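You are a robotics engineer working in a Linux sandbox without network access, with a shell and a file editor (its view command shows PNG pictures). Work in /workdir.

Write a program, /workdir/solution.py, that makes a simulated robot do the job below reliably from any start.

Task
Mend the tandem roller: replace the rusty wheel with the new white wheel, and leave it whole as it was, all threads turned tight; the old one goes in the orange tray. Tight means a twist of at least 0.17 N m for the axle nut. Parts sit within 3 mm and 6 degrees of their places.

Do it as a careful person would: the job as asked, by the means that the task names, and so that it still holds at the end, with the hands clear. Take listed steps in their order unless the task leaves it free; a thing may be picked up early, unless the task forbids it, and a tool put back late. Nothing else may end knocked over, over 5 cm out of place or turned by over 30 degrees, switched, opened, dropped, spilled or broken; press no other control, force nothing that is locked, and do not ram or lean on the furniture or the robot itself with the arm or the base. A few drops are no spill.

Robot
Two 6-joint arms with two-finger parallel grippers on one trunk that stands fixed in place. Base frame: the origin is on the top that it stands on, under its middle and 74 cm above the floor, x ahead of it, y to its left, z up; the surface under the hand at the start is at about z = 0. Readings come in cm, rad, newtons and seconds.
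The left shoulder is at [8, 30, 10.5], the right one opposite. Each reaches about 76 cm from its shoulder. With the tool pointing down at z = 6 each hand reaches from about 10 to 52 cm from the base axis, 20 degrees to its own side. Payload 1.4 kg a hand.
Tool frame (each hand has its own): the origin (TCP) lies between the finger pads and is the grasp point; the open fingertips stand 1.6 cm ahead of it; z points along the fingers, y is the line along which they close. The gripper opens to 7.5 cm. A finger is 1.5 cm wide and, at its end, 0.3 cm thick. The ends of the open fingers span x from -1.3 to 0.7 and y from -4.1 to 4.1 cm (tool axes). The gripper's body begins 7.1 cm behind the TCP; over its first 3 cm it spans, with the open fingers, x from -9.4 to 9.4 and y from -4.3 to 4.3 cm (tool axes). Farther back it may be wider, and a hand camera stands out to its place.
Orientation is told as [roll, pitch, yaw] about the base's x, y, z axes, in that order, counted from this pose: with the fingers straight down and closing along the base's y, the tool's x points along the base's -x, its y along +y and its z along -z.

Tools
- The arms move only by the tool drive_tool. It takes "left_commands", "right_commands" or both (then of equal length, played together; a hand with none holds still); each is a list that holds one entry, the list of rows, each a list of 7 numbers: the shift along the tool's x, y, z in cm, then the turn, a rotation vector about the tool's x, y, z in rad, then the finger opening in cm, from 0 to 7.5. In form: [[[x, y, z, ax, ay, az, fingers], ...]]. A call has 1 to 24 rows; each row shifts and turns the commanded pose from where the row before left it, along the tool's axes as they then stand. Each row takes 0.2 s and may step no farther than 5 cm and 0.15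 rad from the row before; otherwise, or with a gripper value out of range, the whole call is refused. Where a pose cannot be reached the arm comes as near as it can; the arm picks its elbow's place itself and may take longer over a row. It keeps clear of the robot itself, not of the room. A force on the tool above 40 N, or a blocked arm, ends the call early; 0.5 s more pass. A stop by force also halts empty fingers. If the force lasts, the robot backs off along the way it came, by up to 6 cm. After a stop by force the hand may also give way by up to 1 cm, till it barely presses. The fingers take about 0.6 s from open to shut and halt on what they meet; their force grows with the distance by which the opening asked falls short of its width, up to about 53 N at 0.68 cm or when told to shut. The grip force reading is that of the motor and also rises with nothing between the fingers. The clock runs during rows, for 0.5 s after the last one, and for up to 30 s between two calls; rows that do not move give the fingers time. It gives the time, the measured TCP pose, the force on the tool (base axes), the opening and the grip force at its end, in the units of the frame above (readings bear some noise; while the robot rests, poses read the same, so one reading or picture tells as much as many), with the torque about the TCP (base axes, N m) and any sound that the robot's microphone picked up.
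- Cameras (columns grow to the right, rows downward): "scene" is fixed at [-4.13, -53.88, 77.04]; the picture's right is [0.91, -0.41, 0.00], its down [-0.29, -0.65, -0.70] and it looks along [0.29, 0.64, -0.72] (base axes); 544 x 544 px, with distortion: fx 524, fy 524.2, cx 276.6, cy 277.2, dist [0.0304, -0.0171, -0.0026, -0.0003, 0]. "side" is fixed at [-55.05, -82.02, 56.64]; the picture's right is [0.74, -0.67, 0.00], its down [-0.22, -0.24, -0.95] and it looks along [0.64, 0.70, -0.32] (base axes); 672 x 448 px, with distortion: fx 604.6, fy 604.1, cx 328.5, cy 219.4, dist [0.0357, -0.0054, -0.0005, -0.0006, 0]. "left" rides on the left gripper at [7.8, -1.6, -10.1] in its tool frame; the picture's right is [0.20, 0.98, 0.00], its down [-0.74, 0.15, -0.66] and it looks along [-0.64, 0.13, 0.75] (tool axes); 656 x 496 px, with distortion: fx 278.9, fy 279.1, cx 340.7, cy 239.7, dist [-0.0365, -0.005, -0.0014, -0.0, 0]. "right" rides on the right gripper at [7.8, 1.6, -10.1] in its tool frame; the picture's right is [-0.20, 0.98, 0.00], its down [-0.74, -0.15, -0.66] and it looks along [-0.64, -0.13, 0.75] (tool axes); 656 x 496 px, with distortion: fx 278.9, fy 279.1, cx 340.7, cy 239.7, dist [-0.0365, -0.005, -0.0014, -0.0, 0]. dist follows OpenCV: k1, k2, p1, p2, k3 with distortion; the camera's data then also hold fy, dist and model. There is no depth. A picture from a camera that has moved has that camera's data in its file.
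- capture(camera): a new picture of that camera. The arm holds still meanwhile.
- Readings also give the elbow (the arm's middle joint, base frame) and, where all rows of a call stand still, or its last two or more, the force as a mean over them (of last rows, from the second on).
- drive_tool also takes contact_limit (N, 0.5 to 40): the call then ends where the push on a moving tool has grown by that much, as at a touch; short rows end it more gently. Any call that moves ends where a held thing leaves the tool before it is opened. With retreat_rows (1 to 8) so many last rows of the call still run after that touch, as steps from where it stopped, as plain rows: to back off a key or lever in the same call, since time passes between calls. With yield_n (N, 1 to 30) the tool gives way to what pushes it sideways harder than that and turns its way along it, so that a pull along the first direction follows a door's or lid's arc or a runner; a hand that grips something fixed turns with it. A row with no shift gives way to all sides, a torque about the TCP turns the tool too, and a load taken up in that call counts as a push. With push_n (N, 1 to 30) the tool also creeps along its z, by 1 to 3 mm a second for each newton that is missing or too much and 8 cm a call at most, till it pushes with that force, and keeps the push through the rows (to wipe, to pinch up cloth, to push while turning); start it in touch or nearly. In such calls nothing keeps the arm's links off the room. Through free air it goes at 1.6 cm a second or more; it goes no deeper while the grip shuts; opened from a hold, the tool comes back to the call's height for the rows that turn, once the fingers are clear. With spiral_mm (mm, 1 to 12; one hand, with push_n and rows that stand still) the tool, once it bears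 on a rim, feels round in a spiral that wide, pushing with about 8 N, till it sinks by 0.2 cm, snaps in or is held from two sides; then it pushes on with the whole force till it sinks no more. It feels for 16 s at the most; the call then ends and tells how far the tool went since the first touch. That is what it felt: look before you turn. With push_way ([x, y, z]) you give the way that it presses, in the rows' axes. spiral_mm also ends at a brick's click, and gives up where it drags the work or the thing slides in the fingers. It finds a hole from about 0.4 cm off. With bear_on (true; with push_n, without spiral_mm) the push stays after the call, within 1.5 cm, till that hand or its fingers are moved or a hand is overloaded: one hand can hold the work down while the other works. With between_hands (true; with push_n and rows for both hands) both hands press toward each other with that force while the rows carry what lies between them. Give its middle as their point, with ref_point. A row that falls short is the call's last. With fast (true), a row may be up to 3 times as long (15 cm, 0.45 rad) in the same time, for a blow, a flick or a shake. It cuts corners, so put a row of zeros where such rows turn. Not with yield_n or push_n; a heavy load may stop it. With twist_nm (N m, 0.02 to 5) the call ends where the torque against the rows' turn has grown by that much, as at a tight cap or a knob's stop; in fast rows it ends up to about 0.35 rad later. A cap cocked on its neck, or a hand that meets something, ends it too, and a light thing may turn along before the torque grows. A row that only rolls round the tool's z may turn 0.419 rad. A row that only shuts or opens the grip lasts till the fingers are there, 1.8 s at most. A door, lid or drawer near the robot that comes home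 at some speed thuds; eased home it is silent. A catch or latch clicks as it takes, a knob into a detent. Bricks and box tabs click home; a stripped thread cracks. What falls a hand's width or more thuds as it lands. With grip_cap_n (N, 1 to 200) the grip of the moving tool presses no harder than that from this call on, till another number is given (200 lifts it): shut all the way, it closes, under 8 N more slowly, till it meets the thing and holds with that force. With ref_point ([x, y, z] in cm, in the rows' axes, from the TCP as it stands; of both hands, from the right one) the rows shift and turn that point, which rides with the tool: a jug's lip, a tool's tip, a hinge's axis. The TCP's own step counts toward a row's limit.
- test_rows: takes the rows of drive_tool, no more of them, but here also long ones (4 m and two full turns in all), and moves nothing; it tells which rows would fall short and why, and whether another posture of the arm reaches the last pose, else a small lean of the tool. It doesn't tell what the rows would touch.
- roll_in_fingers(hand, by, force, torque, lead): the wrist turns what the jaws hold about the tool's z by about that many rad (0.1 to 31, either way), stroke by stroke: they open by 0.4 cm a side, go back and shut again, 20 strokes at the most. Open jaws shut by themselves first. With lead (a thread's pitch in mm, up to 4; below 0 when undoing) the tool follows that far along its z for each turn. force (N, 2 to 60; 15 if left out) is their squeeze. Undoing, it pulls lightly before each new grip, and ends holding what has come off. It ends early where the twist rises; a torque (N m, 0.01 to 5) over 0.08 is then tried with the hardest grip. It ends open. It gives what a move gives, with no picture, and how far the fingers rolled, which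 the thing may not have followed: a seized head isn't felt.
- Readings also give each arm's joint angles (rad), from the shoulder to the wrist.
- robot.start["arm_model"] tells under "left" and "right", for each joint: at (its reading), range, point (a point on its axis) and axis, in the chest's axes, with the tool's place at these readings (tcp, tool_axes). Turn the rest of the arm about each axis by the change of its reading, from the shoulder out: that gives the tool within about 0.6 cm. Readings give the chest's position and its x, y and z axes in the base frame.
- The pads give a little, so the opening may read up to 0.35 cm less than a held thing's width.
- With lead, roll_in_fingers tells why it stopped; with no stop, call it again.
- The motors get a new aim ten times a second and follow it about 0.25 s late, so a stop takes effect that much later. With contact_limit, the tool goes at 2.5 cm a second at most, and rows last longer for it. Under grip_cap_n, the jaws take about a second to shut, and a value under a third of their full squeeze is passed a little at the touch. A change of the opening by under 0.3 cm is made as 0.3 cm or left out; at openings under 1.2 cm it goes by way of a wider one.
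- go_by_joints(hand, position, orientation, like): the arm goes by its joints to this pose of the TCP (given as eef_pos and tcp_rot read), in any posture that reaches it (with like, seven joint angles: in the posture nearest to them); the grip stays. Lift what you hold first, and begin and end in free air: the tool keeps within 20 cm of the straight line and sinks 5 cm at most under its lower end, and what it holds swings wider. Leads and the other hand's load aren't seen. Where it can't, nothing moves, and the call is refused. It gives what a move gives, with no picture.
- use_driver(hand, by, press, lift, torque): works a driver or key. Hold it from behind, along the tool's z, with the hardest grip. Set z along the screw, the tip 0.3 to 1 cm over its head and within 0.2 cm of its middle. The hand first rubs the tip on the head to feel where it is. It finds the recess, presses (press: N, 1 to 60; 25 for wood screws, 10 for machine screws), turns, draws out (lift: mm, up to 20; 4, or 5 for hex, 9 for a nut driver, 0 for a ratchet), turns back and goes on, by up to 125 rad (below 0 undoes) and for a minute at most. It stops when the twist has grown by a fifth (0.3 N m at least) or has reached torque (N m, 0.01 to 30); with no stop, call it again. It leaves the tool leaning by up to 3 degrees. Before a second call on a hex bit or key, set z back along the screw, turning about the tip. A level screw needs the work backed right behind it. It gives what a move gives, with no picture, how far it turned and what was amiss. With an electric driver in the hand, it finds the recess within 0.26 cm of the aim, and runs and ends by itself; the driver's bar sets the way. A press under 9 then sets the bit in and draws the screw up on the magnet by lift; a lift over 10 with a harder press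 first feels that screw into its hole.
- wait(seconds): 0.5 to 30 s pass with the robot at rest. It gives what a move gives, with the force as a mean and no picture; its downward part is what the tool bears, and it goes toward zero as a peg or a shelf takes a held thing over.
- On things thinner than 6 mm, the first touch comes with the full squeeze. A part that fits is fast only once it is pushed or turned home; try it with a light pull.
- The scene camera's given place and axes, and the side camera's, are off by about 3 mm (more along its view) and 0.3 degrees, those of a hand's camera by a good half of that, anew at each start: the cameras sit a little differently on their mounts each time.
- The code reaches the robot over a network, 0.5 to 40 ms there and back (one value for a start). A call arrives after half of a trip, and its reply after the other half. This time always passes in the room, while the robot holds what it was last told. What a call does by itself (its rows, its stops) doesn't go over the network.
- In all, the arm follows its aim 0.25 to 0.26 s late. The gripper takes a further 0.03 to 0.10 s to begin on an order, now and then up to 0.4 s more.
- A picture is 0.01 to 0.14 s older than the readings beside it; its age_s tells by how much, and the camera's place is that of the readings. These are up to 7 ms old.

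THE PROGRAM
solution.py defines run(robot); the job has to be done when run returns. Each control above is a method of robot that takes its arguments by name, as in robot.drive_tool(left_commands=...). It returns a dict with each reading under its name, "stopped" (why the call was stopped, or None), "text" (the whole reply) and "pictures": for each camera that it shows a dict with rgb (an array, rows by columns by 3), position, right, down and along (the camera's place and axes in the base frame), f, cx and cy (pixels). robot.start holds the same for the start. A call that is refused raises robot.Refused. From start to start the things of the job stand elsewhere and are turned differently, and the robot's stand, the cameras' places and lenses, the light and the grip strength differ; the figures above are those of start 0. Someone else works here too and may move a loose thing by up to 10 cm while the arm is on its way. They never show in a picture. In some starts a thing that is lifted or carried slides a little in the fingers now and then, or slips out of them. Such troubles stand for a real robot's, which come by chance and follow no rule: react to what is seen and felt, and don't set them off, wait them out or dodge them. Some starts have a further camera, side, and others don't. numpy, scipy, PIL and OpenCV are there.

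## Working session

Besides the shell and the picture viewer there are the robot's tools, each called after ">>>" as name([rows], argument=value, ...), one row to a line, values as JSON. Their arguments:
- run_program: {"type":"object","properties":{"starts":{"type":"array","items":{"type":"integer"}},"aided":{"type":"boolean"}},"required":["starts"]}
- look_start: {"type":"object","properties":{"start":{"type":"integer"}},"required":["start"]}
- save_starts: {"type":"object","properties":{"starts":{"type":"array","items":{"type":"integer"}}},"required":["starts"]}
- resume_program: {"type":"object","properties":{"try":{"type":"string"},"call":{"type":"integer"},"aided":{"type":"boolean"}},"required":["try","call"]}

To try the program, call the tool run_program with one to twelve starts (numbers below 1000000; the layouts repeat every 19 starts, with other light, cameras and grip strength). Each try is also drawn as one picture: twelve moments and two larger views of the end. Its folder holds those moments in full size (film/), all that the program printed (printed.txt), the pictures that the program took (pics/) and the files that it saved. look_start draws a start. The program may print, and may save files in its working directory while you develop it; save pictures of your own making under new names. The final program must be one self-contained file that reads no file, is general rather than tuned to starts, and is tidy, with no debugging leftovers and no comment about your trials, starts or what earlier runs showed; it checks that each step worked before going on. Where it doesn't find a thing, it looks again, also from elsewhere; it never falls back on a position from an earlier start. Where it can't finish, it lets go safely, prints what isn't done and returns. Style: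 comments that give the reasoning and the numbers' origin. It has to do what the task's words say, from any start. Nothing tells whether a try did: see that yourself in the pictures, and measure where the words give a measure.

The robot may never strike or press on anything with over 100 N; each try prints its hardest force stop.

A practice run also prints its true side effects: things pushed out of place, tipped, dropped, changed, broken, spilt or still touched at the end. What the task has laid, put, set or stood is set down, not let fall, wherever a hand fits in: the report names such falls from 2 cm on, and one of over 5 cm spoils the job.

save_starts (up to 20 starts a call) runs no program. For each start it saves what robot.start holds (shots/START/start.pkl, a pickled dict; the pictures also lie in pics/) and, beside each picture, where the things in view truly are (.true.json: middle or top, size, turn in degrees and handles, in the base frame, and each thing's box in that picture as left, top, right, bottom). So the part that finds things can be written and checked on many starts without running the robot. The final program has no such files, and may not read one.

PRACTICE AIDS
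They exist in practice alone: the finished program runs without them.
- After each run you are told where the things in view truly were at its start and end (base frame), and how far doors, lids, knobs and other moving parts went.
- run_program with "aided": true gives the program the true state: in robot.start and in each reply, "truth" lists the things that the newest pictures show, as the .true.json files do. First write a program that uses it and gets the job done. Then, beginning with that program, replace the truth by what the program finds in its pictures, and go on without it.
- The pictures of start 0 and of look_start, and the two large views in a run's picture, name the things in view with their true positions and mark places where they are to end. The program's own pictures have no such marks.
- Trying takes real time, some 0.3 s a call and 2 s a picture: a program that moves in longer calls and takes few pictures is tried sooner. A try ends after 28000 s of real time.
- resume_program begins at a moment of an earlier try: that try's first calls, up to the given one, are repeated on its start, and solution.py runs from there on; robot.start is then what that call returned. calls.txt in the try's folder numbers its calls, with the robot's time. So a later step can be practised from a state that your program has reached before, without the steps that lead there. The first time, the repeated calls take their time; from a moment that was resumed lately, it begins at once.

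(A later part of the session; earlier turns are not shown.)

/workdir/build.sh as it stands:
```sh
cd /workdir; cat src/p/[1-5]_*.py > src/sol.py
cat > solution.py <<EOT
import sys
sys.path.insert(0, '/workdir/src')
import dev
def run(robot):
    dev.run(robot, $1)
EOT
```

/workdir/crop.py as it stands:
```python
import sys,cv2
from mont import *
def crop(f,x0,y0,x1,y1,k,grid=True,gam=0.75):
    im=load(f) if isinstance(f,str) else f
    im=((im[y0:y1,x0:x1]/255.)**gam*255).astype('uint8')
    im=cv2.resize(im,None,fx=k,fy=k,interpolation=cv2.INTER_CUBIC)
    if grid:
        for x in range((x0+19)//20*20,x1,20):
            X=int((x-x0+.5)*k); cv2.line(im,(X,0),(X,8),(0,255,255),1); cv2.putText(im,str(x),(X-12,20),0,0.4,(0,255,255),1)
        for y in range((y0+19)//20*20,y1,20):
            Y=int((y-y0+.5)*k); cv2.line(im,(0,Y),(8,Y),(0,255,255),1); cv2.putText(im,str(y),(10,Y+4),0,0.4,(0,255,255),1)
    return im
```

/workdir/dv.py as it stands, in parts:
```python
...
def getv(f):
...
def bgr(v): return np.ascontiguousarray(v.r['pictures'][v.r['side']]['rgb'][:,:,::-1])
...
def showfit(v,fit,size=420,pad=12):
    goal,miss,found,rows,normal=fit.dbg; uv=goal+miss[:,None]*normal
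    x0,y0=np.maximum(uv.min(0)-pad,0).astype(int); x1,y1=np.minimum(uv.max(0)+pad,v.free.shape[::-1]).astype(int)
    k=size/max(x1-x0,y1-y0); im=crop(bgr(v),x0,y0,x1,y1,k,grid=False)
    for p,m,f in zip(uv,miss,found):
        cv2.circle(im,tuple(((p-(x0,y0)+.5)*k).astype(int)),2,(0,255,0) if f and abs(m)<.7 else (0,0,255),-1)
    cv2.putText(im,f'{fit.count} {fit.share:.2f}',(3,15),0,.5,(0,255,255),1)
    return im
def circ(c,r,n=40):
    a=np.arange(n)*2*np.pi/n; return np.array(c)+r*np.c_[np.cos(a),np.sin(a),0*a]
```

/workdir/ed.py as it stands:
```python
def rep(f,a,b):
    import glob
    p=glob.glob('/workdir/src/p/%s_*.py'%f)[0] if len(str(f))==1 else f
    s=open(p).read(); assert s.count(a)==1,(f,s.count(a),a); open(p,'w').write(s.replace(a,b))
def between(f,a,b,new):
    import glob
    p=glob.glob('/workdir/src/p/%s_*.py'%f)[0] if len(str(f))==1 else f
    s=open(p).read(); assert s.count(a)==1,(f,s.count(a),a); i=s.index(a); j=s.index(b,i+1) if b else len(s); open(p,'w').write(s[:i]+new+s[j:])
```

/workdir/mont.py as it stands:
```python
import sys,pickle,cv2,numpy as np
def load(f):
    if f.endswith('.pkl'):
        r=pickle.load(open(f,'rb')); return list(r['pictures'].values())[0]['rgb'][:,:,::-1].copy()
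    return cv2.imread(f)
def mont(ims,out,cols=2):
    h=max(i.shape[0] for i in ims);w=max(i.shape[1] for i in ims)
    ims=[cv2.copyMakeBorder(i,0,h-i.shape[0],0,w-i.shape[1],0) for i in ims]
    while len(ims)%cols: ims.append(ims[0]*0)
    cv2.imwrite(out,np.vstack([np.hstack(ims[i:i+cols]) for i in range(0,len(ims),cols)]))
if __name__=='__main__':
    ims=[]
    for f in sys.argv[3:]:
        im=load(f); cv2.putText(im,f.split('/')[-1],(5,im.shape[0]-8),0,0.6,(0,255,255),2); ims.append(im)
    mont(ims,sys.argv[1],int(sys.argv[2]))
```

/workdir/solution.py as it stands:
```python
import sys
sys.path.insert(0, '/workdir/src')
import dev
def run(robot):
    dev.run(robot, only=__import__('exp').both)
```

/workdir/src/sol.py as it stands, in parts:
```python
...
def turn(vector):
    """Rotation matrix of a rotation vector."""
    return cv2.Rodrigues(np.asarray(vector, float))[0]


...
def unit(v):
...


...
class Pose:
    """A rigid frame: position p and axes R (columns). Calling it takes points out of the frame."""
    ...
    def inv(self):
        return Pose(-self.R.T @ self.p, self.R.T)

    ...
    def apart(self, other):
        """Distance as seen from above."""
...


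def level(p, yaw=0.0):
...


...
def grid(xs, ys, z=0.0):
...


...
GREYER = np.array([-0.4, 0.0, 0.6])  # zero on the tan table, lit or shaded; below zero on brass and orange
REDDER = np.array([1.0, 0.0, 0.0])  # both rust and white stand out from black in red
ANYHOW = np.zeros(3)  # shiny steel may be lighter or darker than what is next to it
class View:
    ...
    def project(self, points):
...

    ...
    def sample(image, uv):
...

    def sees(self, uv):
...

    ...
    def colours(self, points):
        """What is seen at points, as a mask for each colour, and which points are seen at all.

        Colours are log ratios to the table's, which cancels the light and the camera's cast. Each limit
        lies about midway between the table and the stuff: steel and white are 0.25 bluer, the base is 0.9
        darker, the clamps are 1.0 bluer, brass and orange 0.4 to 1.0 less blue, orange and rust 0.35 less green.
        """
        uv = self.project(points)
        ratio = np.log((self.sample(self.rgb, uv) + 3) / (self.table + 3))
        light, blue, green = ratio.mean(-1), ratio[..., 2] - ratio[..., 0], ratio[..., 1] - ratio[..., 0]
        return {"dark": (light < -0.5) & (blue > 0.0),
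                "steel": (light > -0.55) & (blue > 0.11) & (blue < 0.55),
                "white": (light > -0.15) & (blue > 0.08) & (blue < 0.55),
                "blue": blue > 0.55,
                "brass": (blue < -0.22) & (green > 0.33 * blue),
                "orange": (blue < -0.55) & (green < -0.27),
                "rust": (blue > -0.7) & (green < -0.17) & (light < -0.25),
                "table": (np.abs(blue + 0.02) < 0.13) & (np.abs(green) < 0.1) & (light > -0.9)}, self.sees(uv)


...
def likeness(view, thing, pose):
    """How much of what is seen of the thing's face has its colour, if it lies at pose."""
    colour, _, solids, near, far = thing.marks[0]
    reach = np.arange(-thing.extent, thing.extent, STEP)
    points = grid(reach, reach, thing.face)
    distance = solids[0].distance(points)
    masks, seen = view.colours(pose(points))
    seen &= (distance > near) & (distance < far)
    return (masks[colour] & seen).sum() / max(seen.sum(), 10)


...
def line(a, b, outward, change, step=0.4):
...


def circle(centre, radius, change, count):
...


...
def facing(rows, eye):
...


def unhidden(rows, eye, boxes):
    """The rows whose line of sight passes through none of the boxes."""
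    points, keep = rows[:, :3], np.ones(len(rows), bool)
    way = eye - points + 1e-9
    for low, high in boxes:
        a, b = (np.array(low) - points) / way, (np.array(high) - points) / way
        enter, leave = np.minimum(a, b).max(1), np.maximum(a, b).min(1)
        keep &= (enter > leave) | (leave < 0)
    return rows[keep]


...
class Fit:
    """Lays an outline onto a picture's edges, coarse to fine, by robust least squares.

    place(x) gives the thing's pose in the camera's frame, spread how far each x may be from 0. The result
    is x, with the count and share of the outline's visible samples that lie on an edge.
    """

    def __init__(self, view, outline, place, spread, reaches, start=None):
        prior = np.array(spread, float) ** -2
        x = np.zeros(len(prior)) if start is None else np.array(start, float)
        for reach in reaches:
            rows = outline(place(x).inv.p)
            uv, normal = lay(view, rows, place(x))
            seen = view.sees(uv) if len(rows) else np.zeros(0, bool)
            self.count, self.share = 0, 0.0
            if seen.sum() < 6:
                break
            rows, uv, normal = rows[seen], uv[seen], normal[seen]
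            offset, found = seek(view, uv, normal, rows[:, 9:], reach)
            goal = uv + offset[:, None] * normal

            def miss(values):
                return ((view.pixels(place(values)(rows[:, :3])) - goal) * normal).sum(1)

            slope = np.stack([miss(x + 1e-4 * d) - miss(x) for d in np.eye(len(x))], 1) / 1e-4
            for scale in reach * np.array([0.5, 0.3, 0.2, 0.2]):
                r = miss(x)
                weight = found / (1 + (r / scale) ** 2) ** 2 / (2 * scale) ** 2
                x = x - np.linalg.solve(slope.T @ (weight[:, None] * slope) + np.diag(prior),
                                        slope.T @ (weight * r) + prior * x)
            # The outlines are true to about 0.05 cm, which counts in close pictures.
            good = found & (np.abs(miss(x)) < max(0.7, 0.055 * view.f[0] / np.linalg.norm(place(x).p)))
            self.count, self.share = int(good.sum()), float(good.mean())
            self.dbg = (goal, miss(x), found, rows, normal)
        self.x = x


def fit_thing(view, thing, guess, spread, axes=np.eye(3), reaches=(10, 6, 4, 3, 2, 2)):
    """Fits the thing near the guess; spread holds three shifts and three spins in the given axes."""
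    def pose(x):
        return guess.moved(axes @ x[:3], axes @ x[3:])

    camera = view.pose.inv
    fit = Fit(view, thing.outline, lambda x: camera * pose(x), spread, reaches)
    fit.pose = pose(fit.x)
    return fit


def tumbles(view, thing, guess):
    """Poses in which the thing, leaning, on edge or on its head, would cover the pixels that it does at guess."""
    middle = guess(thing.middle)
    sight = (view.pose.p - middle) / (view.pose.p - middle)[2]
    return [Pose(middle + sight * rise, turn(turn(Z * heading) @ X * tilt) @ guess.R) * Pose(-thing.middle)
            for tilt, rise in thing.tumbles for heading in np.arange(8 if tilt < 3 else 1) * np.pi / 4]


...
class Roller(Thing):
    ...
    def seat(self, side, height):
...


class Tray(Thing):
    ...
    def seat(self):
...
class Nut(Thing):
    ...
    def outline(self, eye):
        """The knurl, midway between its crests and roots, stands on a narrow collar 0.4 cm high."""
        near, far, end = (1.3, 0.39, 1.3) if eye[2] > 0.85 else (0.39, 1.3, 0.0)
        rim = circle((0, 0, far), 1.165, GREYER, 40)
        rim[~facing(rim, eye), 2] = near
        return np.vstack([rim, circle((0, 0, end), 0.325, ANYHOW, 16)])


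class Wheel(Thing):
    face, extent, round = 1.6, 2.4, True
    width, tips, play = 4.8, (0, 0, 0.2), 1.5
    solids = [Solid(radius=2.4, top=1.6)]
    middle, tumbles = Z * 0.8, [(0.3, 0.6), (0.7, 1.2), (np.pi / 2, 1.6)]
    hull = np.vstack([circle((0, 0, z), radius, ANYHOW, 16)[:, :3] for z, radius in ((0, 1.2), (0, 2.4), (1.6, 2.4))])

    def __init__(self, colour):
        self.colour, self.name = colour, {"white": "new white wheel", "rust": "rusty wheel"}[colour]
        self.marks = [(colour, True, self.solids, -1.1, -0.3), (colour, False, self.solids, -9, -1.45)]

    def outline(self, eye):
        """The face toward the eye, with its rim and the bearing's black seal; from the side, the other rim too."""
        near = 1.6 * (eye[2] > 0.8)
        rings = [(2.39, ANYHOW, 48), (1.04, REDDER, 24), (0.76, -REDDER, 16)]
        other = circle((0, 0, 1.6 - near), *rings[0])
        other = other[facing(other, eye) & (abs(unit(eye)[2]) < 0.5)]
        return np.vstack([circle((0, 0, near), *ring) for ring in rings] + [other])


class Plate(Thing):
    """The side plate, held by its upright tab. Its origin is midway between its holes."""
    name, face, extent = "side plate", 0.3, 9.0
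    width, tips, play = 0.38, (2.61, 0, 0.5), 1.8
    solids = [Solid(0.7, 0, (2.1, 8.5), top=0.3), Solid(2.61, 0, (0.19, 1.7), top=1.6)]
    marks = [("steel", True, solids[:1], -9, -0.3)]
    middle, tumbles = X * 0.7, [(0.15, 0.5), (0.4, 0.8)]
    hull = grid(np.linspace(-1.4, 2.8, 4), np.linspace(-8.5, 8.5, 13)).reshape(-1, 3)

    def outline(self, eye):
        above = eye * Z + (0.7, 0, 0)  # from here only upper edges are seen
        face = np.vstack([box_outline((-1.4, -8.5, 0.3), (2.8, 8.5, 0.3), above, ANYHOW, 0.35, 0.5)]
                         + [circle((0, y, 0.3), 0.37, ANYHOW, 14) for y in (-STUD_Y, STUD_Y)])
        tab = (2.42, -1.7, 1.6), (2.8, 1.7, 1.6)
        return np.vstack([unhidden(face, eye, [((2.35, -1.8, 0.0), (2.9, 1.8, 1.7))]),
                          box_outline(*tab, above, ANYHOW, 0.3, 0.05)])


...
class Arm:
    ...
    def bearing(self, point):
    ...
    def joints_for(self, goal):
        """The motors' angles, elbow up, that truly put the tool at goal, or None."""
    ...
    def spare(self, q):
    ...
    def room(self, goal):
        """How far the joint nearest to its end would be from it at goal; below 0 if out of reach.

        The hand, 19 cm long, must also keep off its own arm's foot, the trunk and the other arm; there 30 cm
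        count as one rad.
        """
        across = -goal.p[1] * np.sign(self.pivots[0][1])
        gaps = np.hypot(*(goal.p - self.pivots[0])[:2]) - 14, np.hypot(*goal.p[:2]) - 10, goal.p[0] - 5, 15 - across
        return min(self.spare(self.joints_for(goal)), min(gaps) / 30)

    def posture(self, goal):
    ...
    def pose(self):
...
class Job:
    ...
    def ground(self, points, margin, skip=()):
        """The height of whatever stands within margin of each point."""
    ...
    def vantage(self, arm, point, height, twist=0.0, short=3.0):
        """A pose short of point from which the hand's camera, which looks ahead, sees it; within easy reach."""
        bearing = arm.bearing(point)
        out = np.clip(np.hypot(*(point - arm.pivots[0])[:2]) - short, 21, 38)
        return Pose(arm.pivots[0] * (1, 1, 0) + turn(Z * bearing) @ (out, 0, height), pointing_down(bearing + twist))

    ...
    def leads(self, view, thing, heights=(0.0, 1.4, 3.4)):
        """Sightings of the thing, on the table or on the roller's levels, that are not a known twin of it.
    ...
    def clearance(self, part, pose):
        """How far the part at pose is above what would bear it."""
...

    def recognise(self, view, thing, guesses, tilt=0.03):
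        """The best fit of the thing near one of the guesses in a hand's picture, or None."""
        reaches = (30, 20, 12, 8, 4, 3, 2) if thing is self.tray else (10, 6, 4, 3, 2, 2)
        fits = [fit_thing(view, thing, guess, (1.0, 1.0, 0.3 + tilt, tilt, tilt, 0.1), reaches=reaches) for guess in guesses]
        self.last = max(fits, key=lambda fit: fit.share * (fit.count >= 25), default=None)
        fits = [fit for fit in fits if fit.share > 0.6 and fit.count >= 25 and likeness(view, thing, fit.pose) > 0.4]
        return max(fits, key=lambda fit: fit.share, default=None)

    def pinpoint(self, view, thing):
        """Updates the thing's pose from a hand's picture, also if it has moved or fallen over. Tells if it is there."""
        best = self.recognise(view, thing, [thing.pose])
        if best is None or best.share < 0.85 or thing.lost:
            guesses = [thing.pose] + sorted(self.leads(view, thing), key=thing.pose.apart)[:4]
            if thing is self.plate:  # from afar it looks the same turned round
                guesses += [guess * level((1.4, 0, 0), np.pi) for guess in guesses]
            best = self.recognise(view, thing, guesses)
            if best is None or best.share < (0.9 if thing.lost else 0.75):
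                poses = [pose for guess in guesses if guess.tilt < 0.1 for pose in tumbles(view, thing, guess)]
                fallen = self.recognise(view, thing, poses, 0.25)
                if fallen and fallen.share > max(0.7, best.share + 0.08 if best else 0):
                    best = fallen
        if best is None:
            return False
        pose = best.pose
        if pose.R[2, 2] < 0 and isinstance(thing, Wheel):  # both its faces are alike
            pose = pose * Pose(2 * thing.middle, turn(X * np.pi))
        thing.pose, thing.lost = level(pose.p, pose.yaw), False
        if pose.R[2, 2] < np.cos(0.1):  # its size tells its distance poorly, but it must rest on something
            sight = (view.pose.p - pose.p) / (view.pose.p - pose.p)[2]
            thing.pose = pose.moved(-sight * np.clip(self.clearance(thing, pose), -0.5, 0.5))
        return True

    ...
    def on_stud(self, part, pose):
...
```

```bash
cd /workdir && sed -n '/EXP on edge/,$p' runs/025_start11/log.txt | cut -c1-175 | grep -v "look \|travel\|NOT[1-9] " | tail -32
```

```text
[149 270s]    NOT51 axle nut 14 0.25 [-1.9  10.2   1.55] tilt 20.5 yaw -0.1 0.0 true [-13.7   4.7  -0.3] tilt 90 yaw -30.0
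[149 270s] go left [-12.32   4.95  14.  ] -46 tilt 0
[151 274s] go left [-13.53  -1.94   9.  ] -59 tilt 0
[153 276s]    NOT85 axle nut 27 0.48 [-14.04   4.04   0.23] tilt 20.2 yaw 1.4 0.75 true [-13.7   4.7  -0.3] tilt 90 yaw -30.0
[153 276s] go left [-13.53  -1.94   9.  ] -24 tilt 0
[155 280s]    NOT85 axle nut 28 0.58 [ 1.98 -4.06  1.85] tilt 14.1 yaw -0.0 1.0 true [ 0.  -3.6  3.6] tilt 0 yaw -90.0
[156 280s] overview scene
[156 280s] go left [-14.65   1.98   9.  ] -56 tilt 0
[158 283s]    NOT85 axle nut 8 0.14 [-12.82  -0.13   1.73] tilt 28.5 yaw -0.9 0.0 true [-13.7   4.7  -0.3] tilt 90 yaw -30.0
[158 283s] go left [-14.65   1.98   9.  ] -21 tilt 0
[160 286s]    NOT85 axle nut 30 0.54 [-14.28   3.99   1.09] tilt 90.1 yaw 46.1 1.0 true [-13.7   4.7  -0.3] tilt 90 yaw -30.0
[160 286s] go left [-3.7   4.41  9.  ] -34 tilt 0
[162 289s]    seen85 axle nut 26 0.84 [ 1.95 -5.38  2.67] tilt 83.6 yaw -37.1 0.97 true [ 0.  -3.6  3.6] tilt 0 yaw -90.0
[162 289s] go left [ 0.94 -4.4   5.17] -45 tilt 0
[164 293s]    NOT34 axle nut 3 0.23 [ 0.71 -7.98  3.75] tilt 26.6 yaw -0.3 0.0 true [ 0.  -3.6  3.6] tilt 0 yaw -90.0
[164 293s] go left [-21.34  -0.21  14.  ] -74 tilt 0
[167 297s] overview scene
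[167 297s] go left [-17.35   1.34   9.  ] -63 tilt 0
[169 300s]    NOT68 axle nut 28 0.5 [-13.77   3.9    0.2 ] tilt 21.4 yaw -1.2 0.69 true [-13.7   4.7  -0.3] tilt 90 yaw -30.0
[169 300s] go left [-17.35   1.34   9.  ] -28 tilt 0
[171 303s]    NOT68 axle nut 31 0.55 [-13.13   5.28   1.23] tilt 93.6 yaw 49.5 1.0 true [-13.7   4.7  -0.3] tilt 90 yaw -30.0
[171 303s] Traceback (most recent call last):
  File "/workdir/src/exp.py", line 20, in both
    try: (tumble_nut if job.robot.start['left_eef_pos'][2] < 11.5 else tumble_wheel)(job)
         ~~~~~~~~~~~~~~~~~~~~~~~~~~~~~~~~~~~~~~~~~~~~~~~~~~~~~~~~~~~~~~~~~~~~~~~~~~~^^^^^
  File "/workdir/src/exp.py", line 9, in tumble_nut
    job.search(nut, lambda: job.approach(nut, None))
    ~~~~~~~~~~^^^^^^^^^^^^^^^^^^^^^^^^^^^^^^^^^^^^^^
  File "/workdir/src/sol.py", line 1029, in search
    raise Trouble(f"the {thing.name} is not to be found")
sol.Trouble: the axle nut is not to be found
```

```bash
cd /workdir && cat > tmp/sh.py <<'E'
import sys; sys.path.insert(0,'/workdir')
from dv import *
ims=[]
for f,c in [('v0100_left',(-15.9,9.88,1.6)),('v0077_left',(-16,2.3,1.6)),('v0106_left',(-15.8,9.8,1.6)),('v0044_right',(-10.1,-.3,2.4)),('v0046_right',(-10.1,-.3,2.4)),('v0056_left',(-10.1,-.3,2.4)),('v0058_left',(-10.1,-.3,2.4)),('v0050_left',(11.58,4.79,2))]:
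    v=getv(f'runs/025_start6/{f}.pkl'); c=v.O(c); u,w=v.project(c[None])[0]
    r=int(4*v.f[0]/np.linalg.norm(v.pose.p-c))
    ims.append(crop(bgr(v),max(0,int(u-r)),max(0,int(w-r)),int(u+r),int(w+r),300/(2*r),grid=False,gam=1))
    pts=circ(c,1.7,12)[None]; ratio=np.log((v.sample(v.rgb,v.project(pts))+3)/(v.table+3))[0]
    print(f,'light',ratio.mean(-1),'\n   blue',ratio[:,2]-ratio[:,0])
ims=[cv2.resize(i,(300,300)) for i in ims]
cv2.imwrite('tmp/o.png',np.vstack([np.hstack(ims[i:i+4]) for i in range(0,8,4)]))
E
python tmp/sh.py | head -6
```

```text
v0100_left light [-0.25 -0.24 -0.18 -0.16 -0.21 -0.24 -0.25 -0.19 -0.22 -0.23 -0.25 -0.26] 
   blue [0.15 0.16 0.16 0.15 0.14 0.14 0.15 0.14 0.13 0.13 0.13 0.14]
v0077_left light [-0.2  -0.08 -0.03 -0.04 -0.1  -0.17 -0.18 -0.21 -0.29 -0.31 -0.19 -0.23] 
   blue [0.14 0.16 0.15 0.15 0.15 0.15 0.15 0.14 0.13 0.12 0.13 0.13]
v0106_left light [-0.25 -0.05  0.03  0.04 -0.1  -0.35 -0.25 -0.13 -0.14 -0.12 -0.22 -0.33] 
   blue [0.14 0.16 0.17 0.16 0.14 0.13 0.13 0.14 0.15 0.15 0.15 0.14]
```

View /workdir/tmp/o.png

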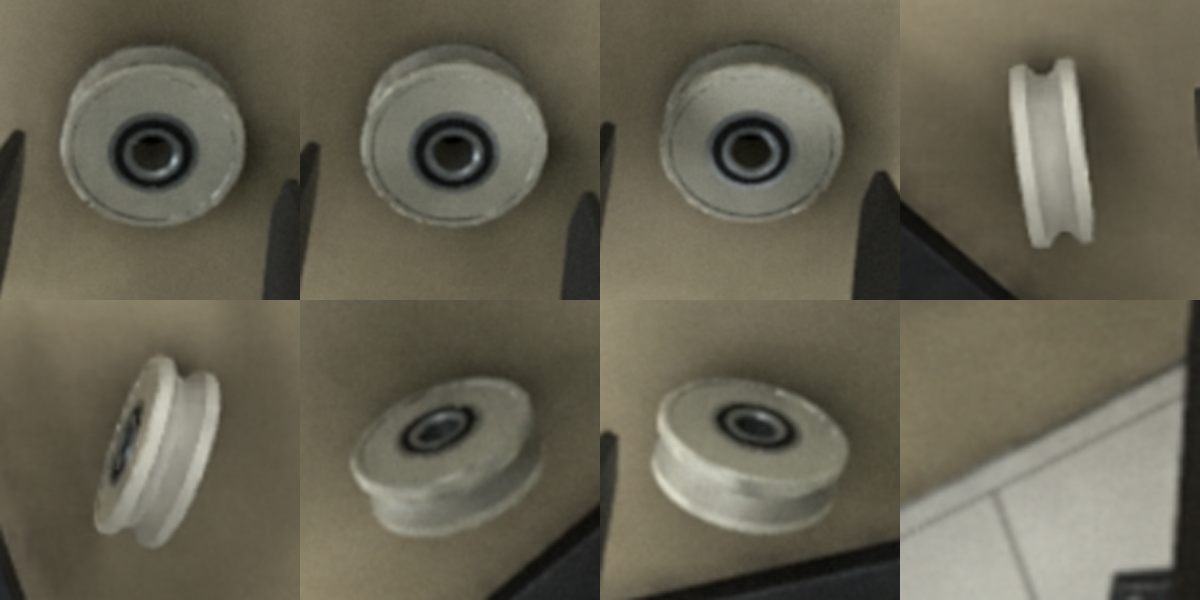

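```bash
cd /workdir && python - <<'E'
from ed import *
rep(2,'''                "steel": (light > -0.55) & (blue > 0.11) & (blue < 0.55),
                "white": (light > -0.15) & (blue > 0.08) & (blue < 0.55),
''','''                "white": (light > -0.55) & (blue > 0.09) & (blue < 0.55),
''')
rep(2,'''lies about midway between the table and the stuff: steel and white are 0.25 bluer, the base is 0.9
        darker, the clamps are 1.0 bluer, brass and orange 0.4 to 1.0 less blue, orange and rust 0.35 less green.
''','''lies about midway between the table and the stuff: white, and steel with it, is 0.2 bluer, the base 0.9
        darker, the clamps 1.0 bluer, brass and orange 0.4 to 1.0 less blue, orange and rust 0.35 less green.
''')
rep(2,'''    points = grid(reach, reach, thing.face)
''','''    squarely = unit(pose.inv(view.pose.p))[2]  # seen from the side, its middle plane stands in for its face
    points = grid(reach, reach, thing.middle[2] + squarely * (thing.face - thing.middle[2]))
''')
rep(2,'''def unhidden(rows, eye, boxes):''','''def broadside(rows, eye):
    """The rows that do not run along their line of sight, where a picture shows no length."""
    return rows[np.abs((rows[:, 3:6] * unit(eye - rows[:, :3])).sum(1)) < 0.8]


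def cylinder_outline(radius, low, high, eye, change, count):
    """An upright cylinder's silhouette: part of each rim, and the two flanks."""
    rows = []
    for z, way in ((low, -1), (high, 1)):
        rim = circle((0, 0, z), radius, change, count)
        rows.append(rim[facing(rim, eye) != ((eye[2] - z) * way > 0)] + np.eye(12)[8] * way)
        out = turn(Z * way * np.arccos(radius / max(np.hypot(*eye[:2]), radius))) @ unit(eye * (1, 1, 0))
        rows.append(line(radius * out + low * Z, radius * out + high * Z, out, change, 0.2))
    return broadside(np.vstack(rows), eye)


def off_cylinder(rows, eye, radius, low, high):
    """The rows that are seen neither through nor against the cylinder."""
    points = rows[:, None, :3] + np.linspace(-2, 2, 40)[:, None] * unit(eye - rows[:, :3])[:, None]
    x, y, z = np.moveaxis(points, -1, 0)
    return rows[~((np.hypot(x, y) < radius) & (z > low) & (z < high)).any(1)]


def unhidden(rows, eye, boxes):''')
rep(2,'np.arange(8 if tilt < 3 else 1) * np.pi / 4]','np.arange(12 if tilt < 3 else 1) * np.pi / 6]')
between(3,'''        near, far, end = (1.3, 0.39, 1.3)''','''

class Wheel''','''        knurl, collar = (1.165, 0.39, 1.3), (0.7, 0.0, 0.39)
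        hole = circle((0, 0, 1.3 * (eye[2] > 0)), 0.325, ANYHOW, 16)
        return np.vstack([off_cylinder(cylinder_outline(*knurl, eye, GREYER, 40), eye, *collar),
                          off_cylinder(cylinder_outline(*collar, eye, GREYER, 24), eye, 1.3, 0.35, 1.4),
                          hole[:16 * (abs(unit(eye)[2]) > 0.45)]])
''')
between(3,'''        rings = [(2.39, ANYHOW, 48)''','''

class Plate''','''        squarely = abs(unit(eye)[2])
        rim, other = (circle((0, 0, z), 2.39, ANYHOW, 48) for z in (near, 1.6 - near))
        seal = np.vstack([circle((0, 0, near), 1.04, REDDER, 24), circle((0, 0, near), 0.76, -REDDER, 16)])
        return broadside(np.vstack([rim, other[facing(other, eye) & (squarely < 0.5)], seal[:40 * (squarely > 0.3)]]), eye)
''')
rep(3,'marks = [("steel", True','marks = [("white", True')
E
sh build.sh ""
cat > tmp/reg.py <<'E'
"""Offline check of pinpoint on saved hand pictures. usage: reg.py lost(0/1) name-part glob..."""
import sys; sys.path.insert(0,'/workdir')
from dv import *
import collections, time
lost=int(sys.argv[1]); key=sys.argv[2]; rng=np.random.default_rng(0); out=collections.Counter(); bad=[]; t0=time.time()
step=int(sys.argv[3])
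for f in sorted(sum((glob.glob(g) for g in sys.argv[4:]),[]))[::step]:
    v=getv(f); job=v.job
    if v.arm is None or v.arm.part or not v.r['truth'] or v.table is None or not v.arm.fixes: continue
    for a in job.arms: a.mishaps=[]
    for th in [job.spare,job.rusty,job.plate]+job.nuts:
        if key not in th.name and key!='all' or th.pose is None: continue
        nm={'new white wheel':'white wheel'}.get(th.name,th.name)
        c=[t for t in v.r['truth'] if t['name']==nm and 'centre' in t]
        others=[o for o in job.things if o is not th and o.name==th.name and o.pose is not None]
        P=lambda t: v.O(np.array(t['centre'])-v.r['O'])
        c=[t for t in c if all(np.hypot(*(P(t)-o.pose.p)[:2])>1.5 for o in others)]
        if len(c)!=1: continue
        t=c[0]; mid=P(t); tilt=min(t['tilt'],180-t['tilt']) if 'wheel' in nm else t['tilt']
        if (tilt>8)!=bool(lost==2): continue
        if 'wheel' in nm and 2<mid[2]<3 and tilt<8 and job.plate.pose is not None and job.on_stud(job.plate,job.plate.pose): continue
        uv=v.project(mid+circ((0,0,0),1.0,8))
        if not v.sees(uv[None]).all() or np.linalg.norm(v.pose.p-mid)>27: continue
        keep=th.pose; base=mid-(Z*0.8 if th is not job.plate else 0)
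        if th is job.plate:
            if keep.apart(Pose(mid))>1.5: continue
            base=keep.p
        th.pose=level((base if lost!=2 else base*(1,1,0))+rng.normal(0,.3+1.0*bool(lost),3)*(1,1,0),keep.yaw); th.lost=bool(lost)
        job.last=None; ok=job.pinpoint(v,th)
        res='none'
        if ok:
            m=th.pose(th.middle); ang=np.degrees(np.arccos(th.pose.R[2,2]))
            res='ok' if np.hypot(*(m-mid)[:2])<0.6 and abs(ang-tilt)<15 else 'WRONG'
        out[th.name,res]+=1
        if res!='ok': bad.append(f'{f[5:]} {th.name} {res} true {v.O.inv(mid)} tilt {t["tilt"]} '+(f'got {v.O.inv(m)} {ang:.0f}' if ok else '')+(f' share {job.last.share:.2f}' if job.last else ''))
        th.pose,th.lost=keep,False
print(sorted(out.items()),f'{time.time()-t0:.0f}s'); print('\n'.join(bad[:int(__import__("os").environ.get("N",20))]))
E
python tmp/reg.py 2 all 1 'runs/025_start*/v*t.pkl' 'runs/023_start10/v*t.pkl' 'runs/023_start9/v*t.pkl'
```

```text
[(('axle nut', 'WRONG'), 1), (('axle nut', 'none'), 2), (('axle nut', 'ok'), 31), (('new white wheel', 'WRONG'), 1), (('new white wheel', 'none'), 3), (('new white wheel', 'ok'), 3), (('rusty wheel', 'ok'), 2)] 121s
023_start10/v0101_left.pkl axle nut none true [ 1.1 -1.2  4.8] tilt 90  share 0.66
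023_start10/v0103_left.pkl axle nut none true [ 1.1 -1.2  4.8] tilt 90  share 0.64
023_start10/v0119_right.pkl axle nut WRONG true [0.1 1.1 4.8] tilt 90 got [0.31 1.53 4.62] 17 share 0.82
025_start6/v0044_right.pkl new white wheel none true [-10.1  -0.3   2.4] tilt 90  share 0.61
025_start6/v0050_left.pkl new white wheel none true [-10.1  -0.3   2.4] tilt 90  share 0.32
025_start6/v0056_left.pkl new white wheel none true [-10.1  -0.3   2.4] tilt 90  share 0.84
025_start6/v0058_left.pkl new white wheel WRONG true [-10.1  -0.3   2.4] tilt 90 got [-2.75  0.39  5.75] 41 share 0.90
```

```bash
cd /workdir && cat > tmp/one.py <<'E'
import sys; sys.path.insert(0,'/workdir')
from dv import *
import sol
ims=[]
for f,name,g in [('025_start6/v0058_left','spare',(-10,-1,0)),('025_start6/v0056_left','spare',(-10,-1,0)),('025_start6/v0044_right','spare',(-10,-1,0)),('025_start6/v0050_left','spare',(-10,-1,0)),('023_start10/v0101_left','nut',(1,-1,3.6)),('023_start10/v0103_left','nut',(1,-1,3.6)),('023_start10/v0119_right','nut',(0,1,3.6))]:
    v=getv(f'runs/{f}.pkl'); job=v.job
    th=job.spare if name=='spare' else min(job.nuts,key=lambda n:-1 if n.pose is None else -n.pose.apart(job.roller.seat(-1,0)) )
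    if name=='nut': print([n.pose and v.O.inv(n.pose.p) for n in job.nuts]); th=job.nuts[0] if job.nuts[1].pose is not None and job.nuts[1].pose.p[2]<1 else job.nuts[1]
    th.pose=level(v.O(g)); th.lost=True
    guesses=[th.pose]+sorted(job.leads(v,th),key=th.pose.apart)[:4]
    print(f,[v.O.inv(x.p) for x in guesses])
    fits=[fit_thing(v,th,p,(1,1,.55,.25,.25,.1)) for x in guesses for p in tumbles(v,th,x)]
    fits=sorted([x for x in fits if x.count>=20],key=lambda x:-x.share)[:3]
    for x in fits: print('   ',x.count,round(x.share,2),v.O.inv(x.pose(th.middle)),round(np.degrees(np.arccos(x.pose.R[2,2]))),'like',round(likeness(v,th,x.pose),2),'clear',round(job.clearance(th,x.pose),2))
    ims.append(showfit(v,fits[0],280))
mont(ims,'tmp/o.png',4)
E
python tmp/one.py
```

```text
025_start6/v0058_left [array([-10.,  -1.,   0.]), array([-9.15, -0.76,  0.  ]), array([-2.87, -5.97,  3.4 ]), array([-1.16,  0.29,  3.4 ]), array([ 1.1, -0.7,  1.4])]
    74 0.9 [-10.1   -0.35   2.35] 89 like 0.26 clear -0.04
    56 0.86 [-10.01  -0.43   2.12] 90 like 0.27 clear -0.26
    32 0.76 [-2.17  0.26  5.25] 41 like 1.0 clear -0.53
025_start6/v0056_left [array([-10.,  -1.,   0.]), array([-9.9 , -1.26,  0.  ]), array([-3.92,  2.77,  3.4 ]), array([-2.63, -5.47,  3.4 ]), array([-0.87, -7.21,  1.4 ])]
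    69 0.85 [-10.1   -0.45   2.24] 90 like 0.38 clear -0.14
    68 0.84 [-10.1   -0.46   2.24] 90 like 0.38 clear -0.14
    53 0.82 [-10.12  -0.41   2.36] 89 like 0.38 clear -0.03
025_start6/v0044_right [array([-10.,  -1.,   0.]), array([-8.91, -0.25,  0.  ]), array([-2.91,  1.03,  3.4 ]), array([-0.87, -6.96,  3.4 ]), array([ 1.38, -6.7 ,  1.4 ])]
    27 0.66 [-10.8   -1.38   2.25] 90 like 0.66 clear -0.13
    26 0.63 [-10.82  -1.42   2.28] 90 like 0.65 clear -0.1
    25 0.61 [-4.23  0.18  5.22] 45 like 0.67 clear 1.67
025_start6/v0050_left [array([-10.,  -1.,   0.]), array([-10.65,  -1.76,   0.  ]), array([ 2.35, -0.94,  1.4 ]), array([-0.2 ,  7.04,  3.4 ]), array([ 3.6 , -1.94,  0.  ])]
    39 0.91 [-10.16  -0.47   2.26] 90 like 0.5 clear -0.12
    53 0.78 [-10.16  -0.44   2.29] 90 like 0.47 clear -0.1
    23 0.55 [-10.41  -0.7    2.44] 89 like 0.52 clear 0.04
[array([-0. , -3.6,  4.2]), array([-9.52, -0.31, -0.05])]
023_start10/v0101_left [array([ 1. , -1. ,  3.6]), array([ 0.79, -1.19,  3.4 ]), array([-3.2 , -2.46,  3.4 ]), array([-3.95, -2.71,  1.4 ]), array([-4.7 , -2.96,  0.  ])]
    25 0.69 [ 1.34 -1.1   4.81] 94 like 0.98 clear -0.02
    33 0.66 [ 1.01 -1.23  4.42] 39 like 1.0 clear -0.29
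    21 0.6 [ 1.29 -1.15  4.93] 88 like 1.0 clear 0.12
[array([-0. , -3.6,  4.2]), array([-9.52, -0.31, -0.05])]
023_start10/v0103_left [array([ 1. , -1. ,  3.6]), array([ 1.29, -0.94,  3.4 ]), array([ 2.54, -1.19,  1.4 ]), array([ 4.55, -2.43,  1.4 ]), array([ 0.31, -7.44,  3.4 ])]
    24 0.77 [ 1.39 -1.06  4.55] 93 like 1.0 clear -0.27
    22 0.69 [ 1.35 -1.04  4.64] 93 like 1.0 clear -0.18
    28 0.64 [ 1.51 -1.08  4.36] 47 like 1.0 clear -1.21
[array([-31.05, -50.05,   0.  ]), array([-9.52, -0.31, -0.05])]
023_start10/v0119_right [array([0. , 1. , 3.6]), array([0.78, 1.56, 3.4 ]), array([2.28, 3.56, 1.4 ]), array([5.52, 5.82, 0.  ]), array([ 0.57, -9.19,  1.4 ])]
    54 0.82 [-0.01  1.19  5.  ] 17 like 1.0 clear 0.38
    54 0.82 [0.09 1.31 4.88] 18 like 1.0 clear 0.26
    54 0.82 [0.23 1.45 4.72] 21 like 1.0 clear 0.08
```

View /workdir/tmp/o.png

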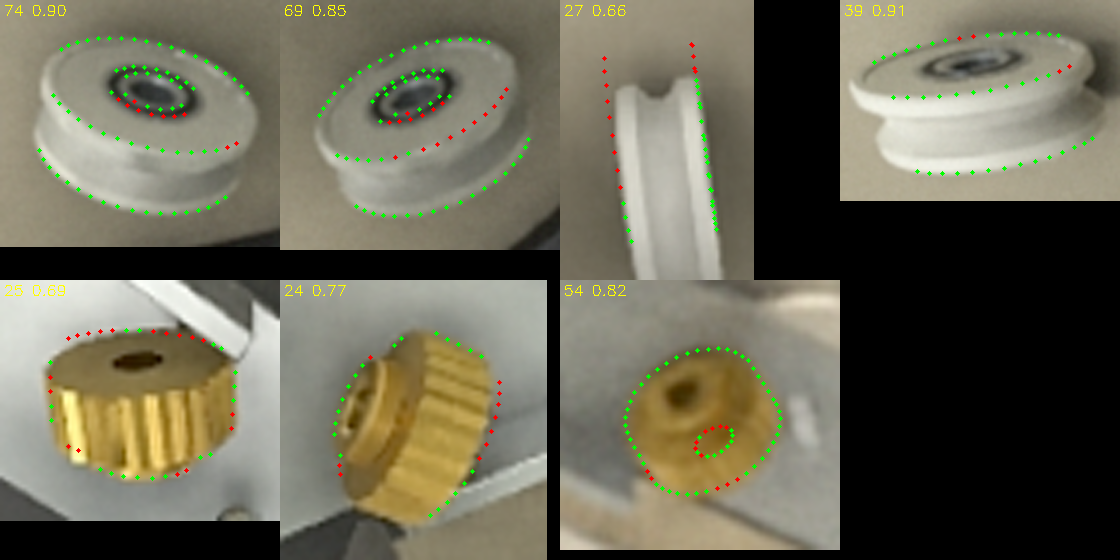

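```bash
cd /workdir && python - <<'E'
from ed import *
between(5,'''    def recognise(self''','''        if best is None:
            return False''','''    def could_rest(self, part, pose):
        """It must lie on something, and at a slant only where that is uneven."""
        uneven = np.ptp(self.ground(pose(part.hull), 0.4, [part])) > 0
        return abs(self.clearance(part, pose)) < 0.8 and (uneven or np.sin(2 * pose.tilt) < 0.35)

    def recognise(self, view, thing, guesses, fallen=False):
        """The best fit of the thing near one of the guesses in a hand's picture, or None."""
        reaches = (30, 20, 12, 8, 4, 3, 2) if thing is self.tray else (10, 6, 4, 3, 2, 2)
        spread = (1.0, 1.0, 0.5, 0.25, 0.25, 0.1) if fallen else (1.0, 1.0, 0.3, 0.03, 0.03, 0.1)
        fits = [fit_thing(view, thing, guess, spread, reaches=reaches) for guess in guesses]
        self.last = max(fits, key=lambda fit: fit.share * (fit.count >= 22), default=None)
        fits = [fit for fit in fits if fit.share > 0.6 and fit.count >= 22 and (
            likeness(view, thing, fit.pose) > 0.4 if not fallen  # an upright face takes on the table's colour
            else likeness(view, thing, fit.pose) > 0.15 and self.could_rest(thing, fit.pose))]
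        return max(fits, key=lambda fit: fit.share * fit.count / (fit.count + 10), default=None)

    def pinpoint(self, view, thing):
        """Updates the thing's pose from a hand's picture, also if it has moved or fallen over. Tells if it is there."""
        best = self.recognise(view, thing, [thing.pose], thing.pose.tilt > 0.1)
        if best is None or best.share < 0.85 or thing.lost:
            guesses = [level(thing.pose(thing.middle), thing.pose.yaw) * Pose(-thing.middle)]
            guesses += sorted(self.leads(view, thing), key=thing.pose.apart)[:4]
            if thing is self.plate:  # from afar it looks the same turned round
                guesses += [guess * level((1.4, 0, 0), np.pi) for guess in guesses]
            fits = [best, self.recognise(view, thing, guesses)]
            best = max(filter(None, fits), key=lambda fit: fit.share, default=None)
            if best is None or best.share < (0.9 if thing.lost else 0.75):
                poses = [pose for guess in guesses for pose in tumbles(view, thing, guess)]
                fallen = self.recognise(view, thing, poses, fallen=True)
                if fallen and fallen.share > max(0.65, best.share + 0.08 if best else 0):
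                    best = fallen
''')
rep(5,'''        bearing = arm.bearing(point)
        out = np.clip(np.hypot(*(point - arm.pivots[0])[:2]) - short, 21, 38)
''','''        bearing = np.clip(arm.bearing(point), -1.25, 1.25)  # farther round, the hand would meet the trunk
        out = np.clip(np.hypot(*(point - arm.pivots[0])[:2]) - short, 21, 38)
''')
rep(4,'''        across = -goal.p[1] * np.sign(self.pivots[0][1])
        gaps = np.hypot(*(goal.p - self.pivots[0])[:2]) - 14, np.hypot(*goal.p[:2]) - 10, goal.p[0] - 5, 15 - across
        return min(self.spare(self.joints_for(goal)), min(gaps) / 30)
''','''        x, y, _ = goal([0 * Z, -12 * Z]).T  # the TCP and the wrist
        foot = self.pivots[0]
        gaps = np.hypot(x - foot[0], y - foot[1]) - 14, np.hypot(x, y) - 10, x - 5, 15 + y * np.sign(foot[1])
        return min(self.spare(self.joints_for(goal)), np.min(gaps) / 30)
''')
E
sh build.sh ""
(python tmp/reg.py 2 all 1 'runs/025_start*/v*t.pkl' 'runs/023_start10/v*t.pkl' 'runs/023_start9/v*t.pkl' > tmp/r2.txt &
python tmp/reg.py 0 all 5 'runs/019_start*/v*t.pkl' 'runs/023_start*/v*t.pkl' 'runs/025_start*/v*t.pkl' > tmp/r0.txt; wait); cat tmp/r2.txt tmp/r0.txt
```

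```text
[(('axle nut', 'none'), 1), (('axle nut', 'ok'), 33), (('new white wheel', 'none'), 2), (('new white wheel', 'ok'), 5), (('rusty wheel', 'ok'), 2)] 139s
023_start10/v0101_left.pkl axle nut none true [ 1.1 -1.2  4.8] tilt 90  share 0.61
025_start6/v0044_right.pkl new white wheel none true [-10.1  -0.3   2.4] tilt 90  share 0.61
025_start6/v0050_left.pkl new white wheel none true [-10.1  -0.3   2.4] tilt 90  share 0.55
[(('axle nut', 'none'), 1), (('axle nut', 'ok'), 90), (('new white wheel', 'ok'), 24), (('rusty wheel', 'ok'), 12), (('side plate', 'none'), 6), (('side plate', 'ok'), 31)] 95s
019_start2/v0232_left.pkl side plate none true [0.7 0.  4.1] tilt 0  share 0.62
019_start4/v0237_left.pkl side plate none true [0.7 0.  4.1] tilt 0  share 1.00
019_start6/v0237_left.pkl side plate none true [0.7 0.1 4.1] tilt 0  share 0.63
019_start7/v0316_left.pkl side plate none true [0.6 0.  4.1] tilt 0  share 0.73
023_start11/v0045_left.pkl side plate none true [0.7 0.  4.1] tilt 0  share 0.74
025_start6/v0044_right.pkl axle nut none true [0.  3.6 4.2] tilt 0  share 0.21
025_start6/v0058_left.pkl side plate none true [0.7 0.  4.1] tilt 0  share 0.67
```

```bash
cd /workdir && cat > tmp/one.py <<'E'
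import sys; sys.path.insert(0,'/workdir')
from dv import *
ims=[]
for f in ['019_start2/v0232_left','019_start4/v0237_left','019_start6/v0237_left','019_start7/v0316_left','023_start11/v0045_left','025_start6/v0058_left']:
    v=getv(f'runs/{f}.pkl'); job=v.job; th=job.plate
    x=fit_thing(v,th,th.pose,(1,1,.3,.03,.03,.1))
    print(f,x.count,round(x.share,2),v.O.inv(x.pose.p),'like',round(likeness(v,th,x.pose),2), v.O.inv(th.pose.p))
    ims.append(showfit(v,x,380))
mont(ims,'tmp/o.png',3)
E
python tmp/one.py
```

```text
019_start2/v0232_left 93 0.89 [-0.04  0.03  3.23] like 0.74 [0.  0.  3.3]
019_start4/v0237_left 92 0.86 [-0.08  0.03  3.28] like 0.8 [0.  0.  3.3]
019_start6/v0237_left 93 0.86 [0.01 0.06 3.28] like 0.71 [0.  0.  3.3]
019_start7/v0316_left 96 0.89 [-0.08  0.01  3.27] like 0.78 [0.  0.  3.3]
023_start11/v0045_left 117 0.83 [ 0.02 -0.04  3.33] like 0.89 [0.  0.  3.3]
025_start6/v0058_left 53 0.6 [-0.16  0.05  3.38] like 0.68 [0.  0.  3.3]
```

View /workdir/tmp/o.png

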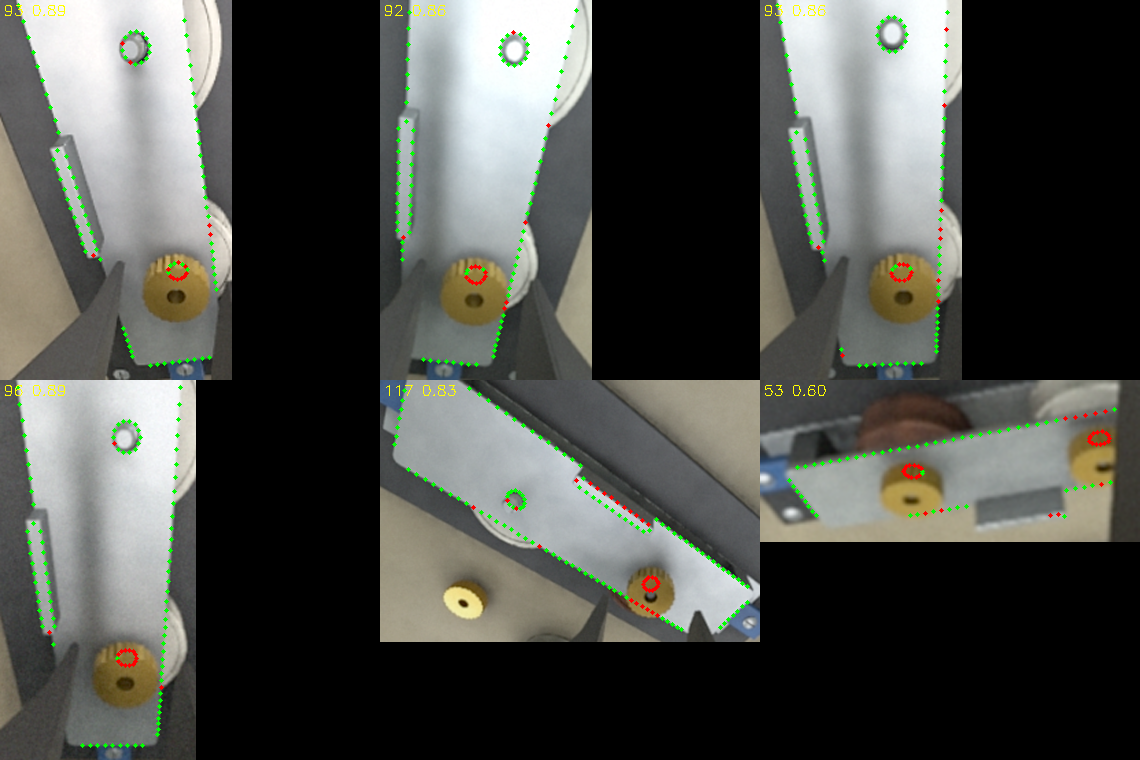

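```bash
cd /workdir && python - <<'E'
from ed import *
rep('tmp/reg.py',"            base=keep.p\n","            base=keep.p\n            if any(n.pose is not None and n.pose.apart(keep)<5 for n in job.nuts): continue\n")
E
(python tmp/reg.py 1 plate 2 'runs/019_start*/v*t.pkl' 'runs/023_start*/v*t.pkl' > tmp/r2.txt &
python tmp/reg.py 1 e 7 'runs/019_start*/v*t.pkl' 'runs/023_start*/v*t.pkl' 'runs/025_start*/v*t.pkl' > tmp/r0.txt; wait); cat tmp/r2.txt tmp/r0.txt
```

```text
[(('side plate', 'WRONG'), 5), (('side plate', 'none'), 2), (('side plate', 'ok'), 7)] 95s
019_start0/v0196_left.pkl side plate WRONG true [-15.4  -1.4   0.8] tilt 0 got [-15.45  -0.66   0.13] 0 share 0.72
019_start2/v0196_right.pkl side plate WRONG true [0.7 0.  4.1] tilt 0 got [-0.74 -0.11  3.72] 19 share 0.68
019_start4/v0084_left.pkl side plate none true [0.7 0.  4.1] tilt 0  share 0.70
019_start4/v0129_right.pkl side plate WRONG true [-15.8  -0.3   0.8] tilt 0 got [-15.96   0.54   0.49] 0 share 0.93
019_start5/v0195_right.pkl side plate none true [0.8 0.  4.1] tilt 0  share 0.59
019_start7/v0105_right.pkl side plate WRONG true [ 0.8 -0.1  4.1] tilt 0 got [0.77 1.13 3.35] 0 share 0.79
019_start7/v0278_right.pkl side plate WRONG true [0.6 0.1 4.1] tilt 0 got [ 0.65 -0.95  4.79] 22 share 0.72
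[(('axle nut', 'none'), 1), (('axle nut', 'ok'), 64), (('new white wheel', 'ok'), 11), (('rusty wheel', 'ok'), 4), (('side plate', 'WRONG'), 2), (('side plate', 'ok'), 1)] 81s
019_start6/v0104_left.pkl side plate WRONG true [0.8 0.  4.1] tilt 0 got [ 0.75 -1.36  3.36] 0 share 0.95
023_start11/v0051_left.pkl axle nut none true [-9.1  4.6  0.7] tilt 0  share 0.50
023_start8/v0105_left.pkl side plate WRONG true [0.7 0.  4.1] tilt 0 got [ 0.94 -1.17  1.24] 0 share 1.00
```

```bash
cd /workdir && python - <<'E'
from ed import *
rep(2,'''            self.count, self.share = 0, 0.0
''','''            self.count, self.share, self.evidence = 0, 0.0, 0
''')
rep(2,'''            self.count, self.share = int(good.sum()), float(good.mean())
''','''            self.count, self.share, self.evidence = good.sum(), good.mean(), good.sum() - (~good).sum()
''')
rep(2,'''    is x, with the count and share of the outline's visible samples that lie on an edge.
''','''    is x, with the count and share of the outline's visible samples that lie on an edge; evidence is that count
    less the count of the others.
''')
rep(5,'''        return max(fits, key=lambda fit: fit.share * fit.count / (fit.count + 10), default=None)
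''','''        return best_of(fits)
''')
between(5,'''            if thing is self.plate:  # from afar''','''        if best is None:
            return False''','''            slides = [0.0]
            if thing is self.plate:  # from afar it looks the same turned round, or slid along itself
                guesses += [guess * level((1.4, 0, 0), np.pi) for guess in guesses]
                slides = np.linspace(-1.5, 1.5, 7)
            best = best_of([best, self.recognise(view, thing, [g * Pose(Y * y) for g in guesses for y in slides])])
            if best is None or best.share < (0.9 if thing.lost else 0.75):
                poses = [pose for guess in guesses for pose in tumbles(view, thing, guess)]
                fallen = self.recognise(view, thing, poses, fallen=True)
                if fallen and fallen.share > max(0.65, best.share + 0.08 if best else 0):
                    best = fallen
''')
rep(2,'''def fit_thing(view''','''def best_of(fits):
    return max(filter(None, fits), key=lambda fit: fit.evidence, default=None)


def fit_thing(view''')
E
sh build.sh ""
(python tmp/reg.py 1 plate 1 'runs/019_start[024]/v*t.pkl' 'runs/023_start*/v*t.pkl' > tmp/r2.txt &
python tmp/reg.py 1 plate 1 'runs/019_start[567]/v*t.pkl'  > tmp/r0.txt; wait); cat tmp/r2.txt tmp/r0.txt
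```

```text
[(('side plate', 'WRONG'), 5), (('side plate', 'ok'), 11)] 97s
019_start2/v0196_right.pkl side plate WRONG true [0.7 0.  4.1] tilt 0 got [-0.74 -0.11  3.72] 19 share 0.69
019_start4/v0082_left.pkl side plate WRONG true [0.7 0.  4.1] tilt 0 got [-0.74 -0.76  4.24] 0 share 0.82
019_start4/v0084_left.pkl side plate WRONG true [0.7 0.  4.1] tilt 0 got [0.83 1.37 3.94] 7 share 0.70
019_start4/v0129_right.pkl side plate WRONG true [-15.8  -0.3   0.8] tilt 0 got [-15.95   0.54   0.45] 0 share 0.91
023_start8/v0105_left.pkl side plate WRONG true [0.7 0.  4.1] tilt 0 got [ 0.94 -1.17  1.24] 0 share 1.00
[(('side plate', 'WRONG'), 2), (('side plate', 'none'), 1), (('side plate', 'ok'), 6)] 47s
019_start5/v0195_right.pkl side plate none true [0.8 0.  4.1] tilt 0  share 0.59
019_start6/v0104_left.pkl side plate WRONG true [0.8 0.  4.1] tilt 0 got [ 0.74 -0.16  4.06] 22 share 0.95
019_start7/v0278_right.pkl side plate WRONG true [0.6 0.1 4.1] tilt 0 got [ 0.61 -0.79  3.33] 0 share 0.72
```

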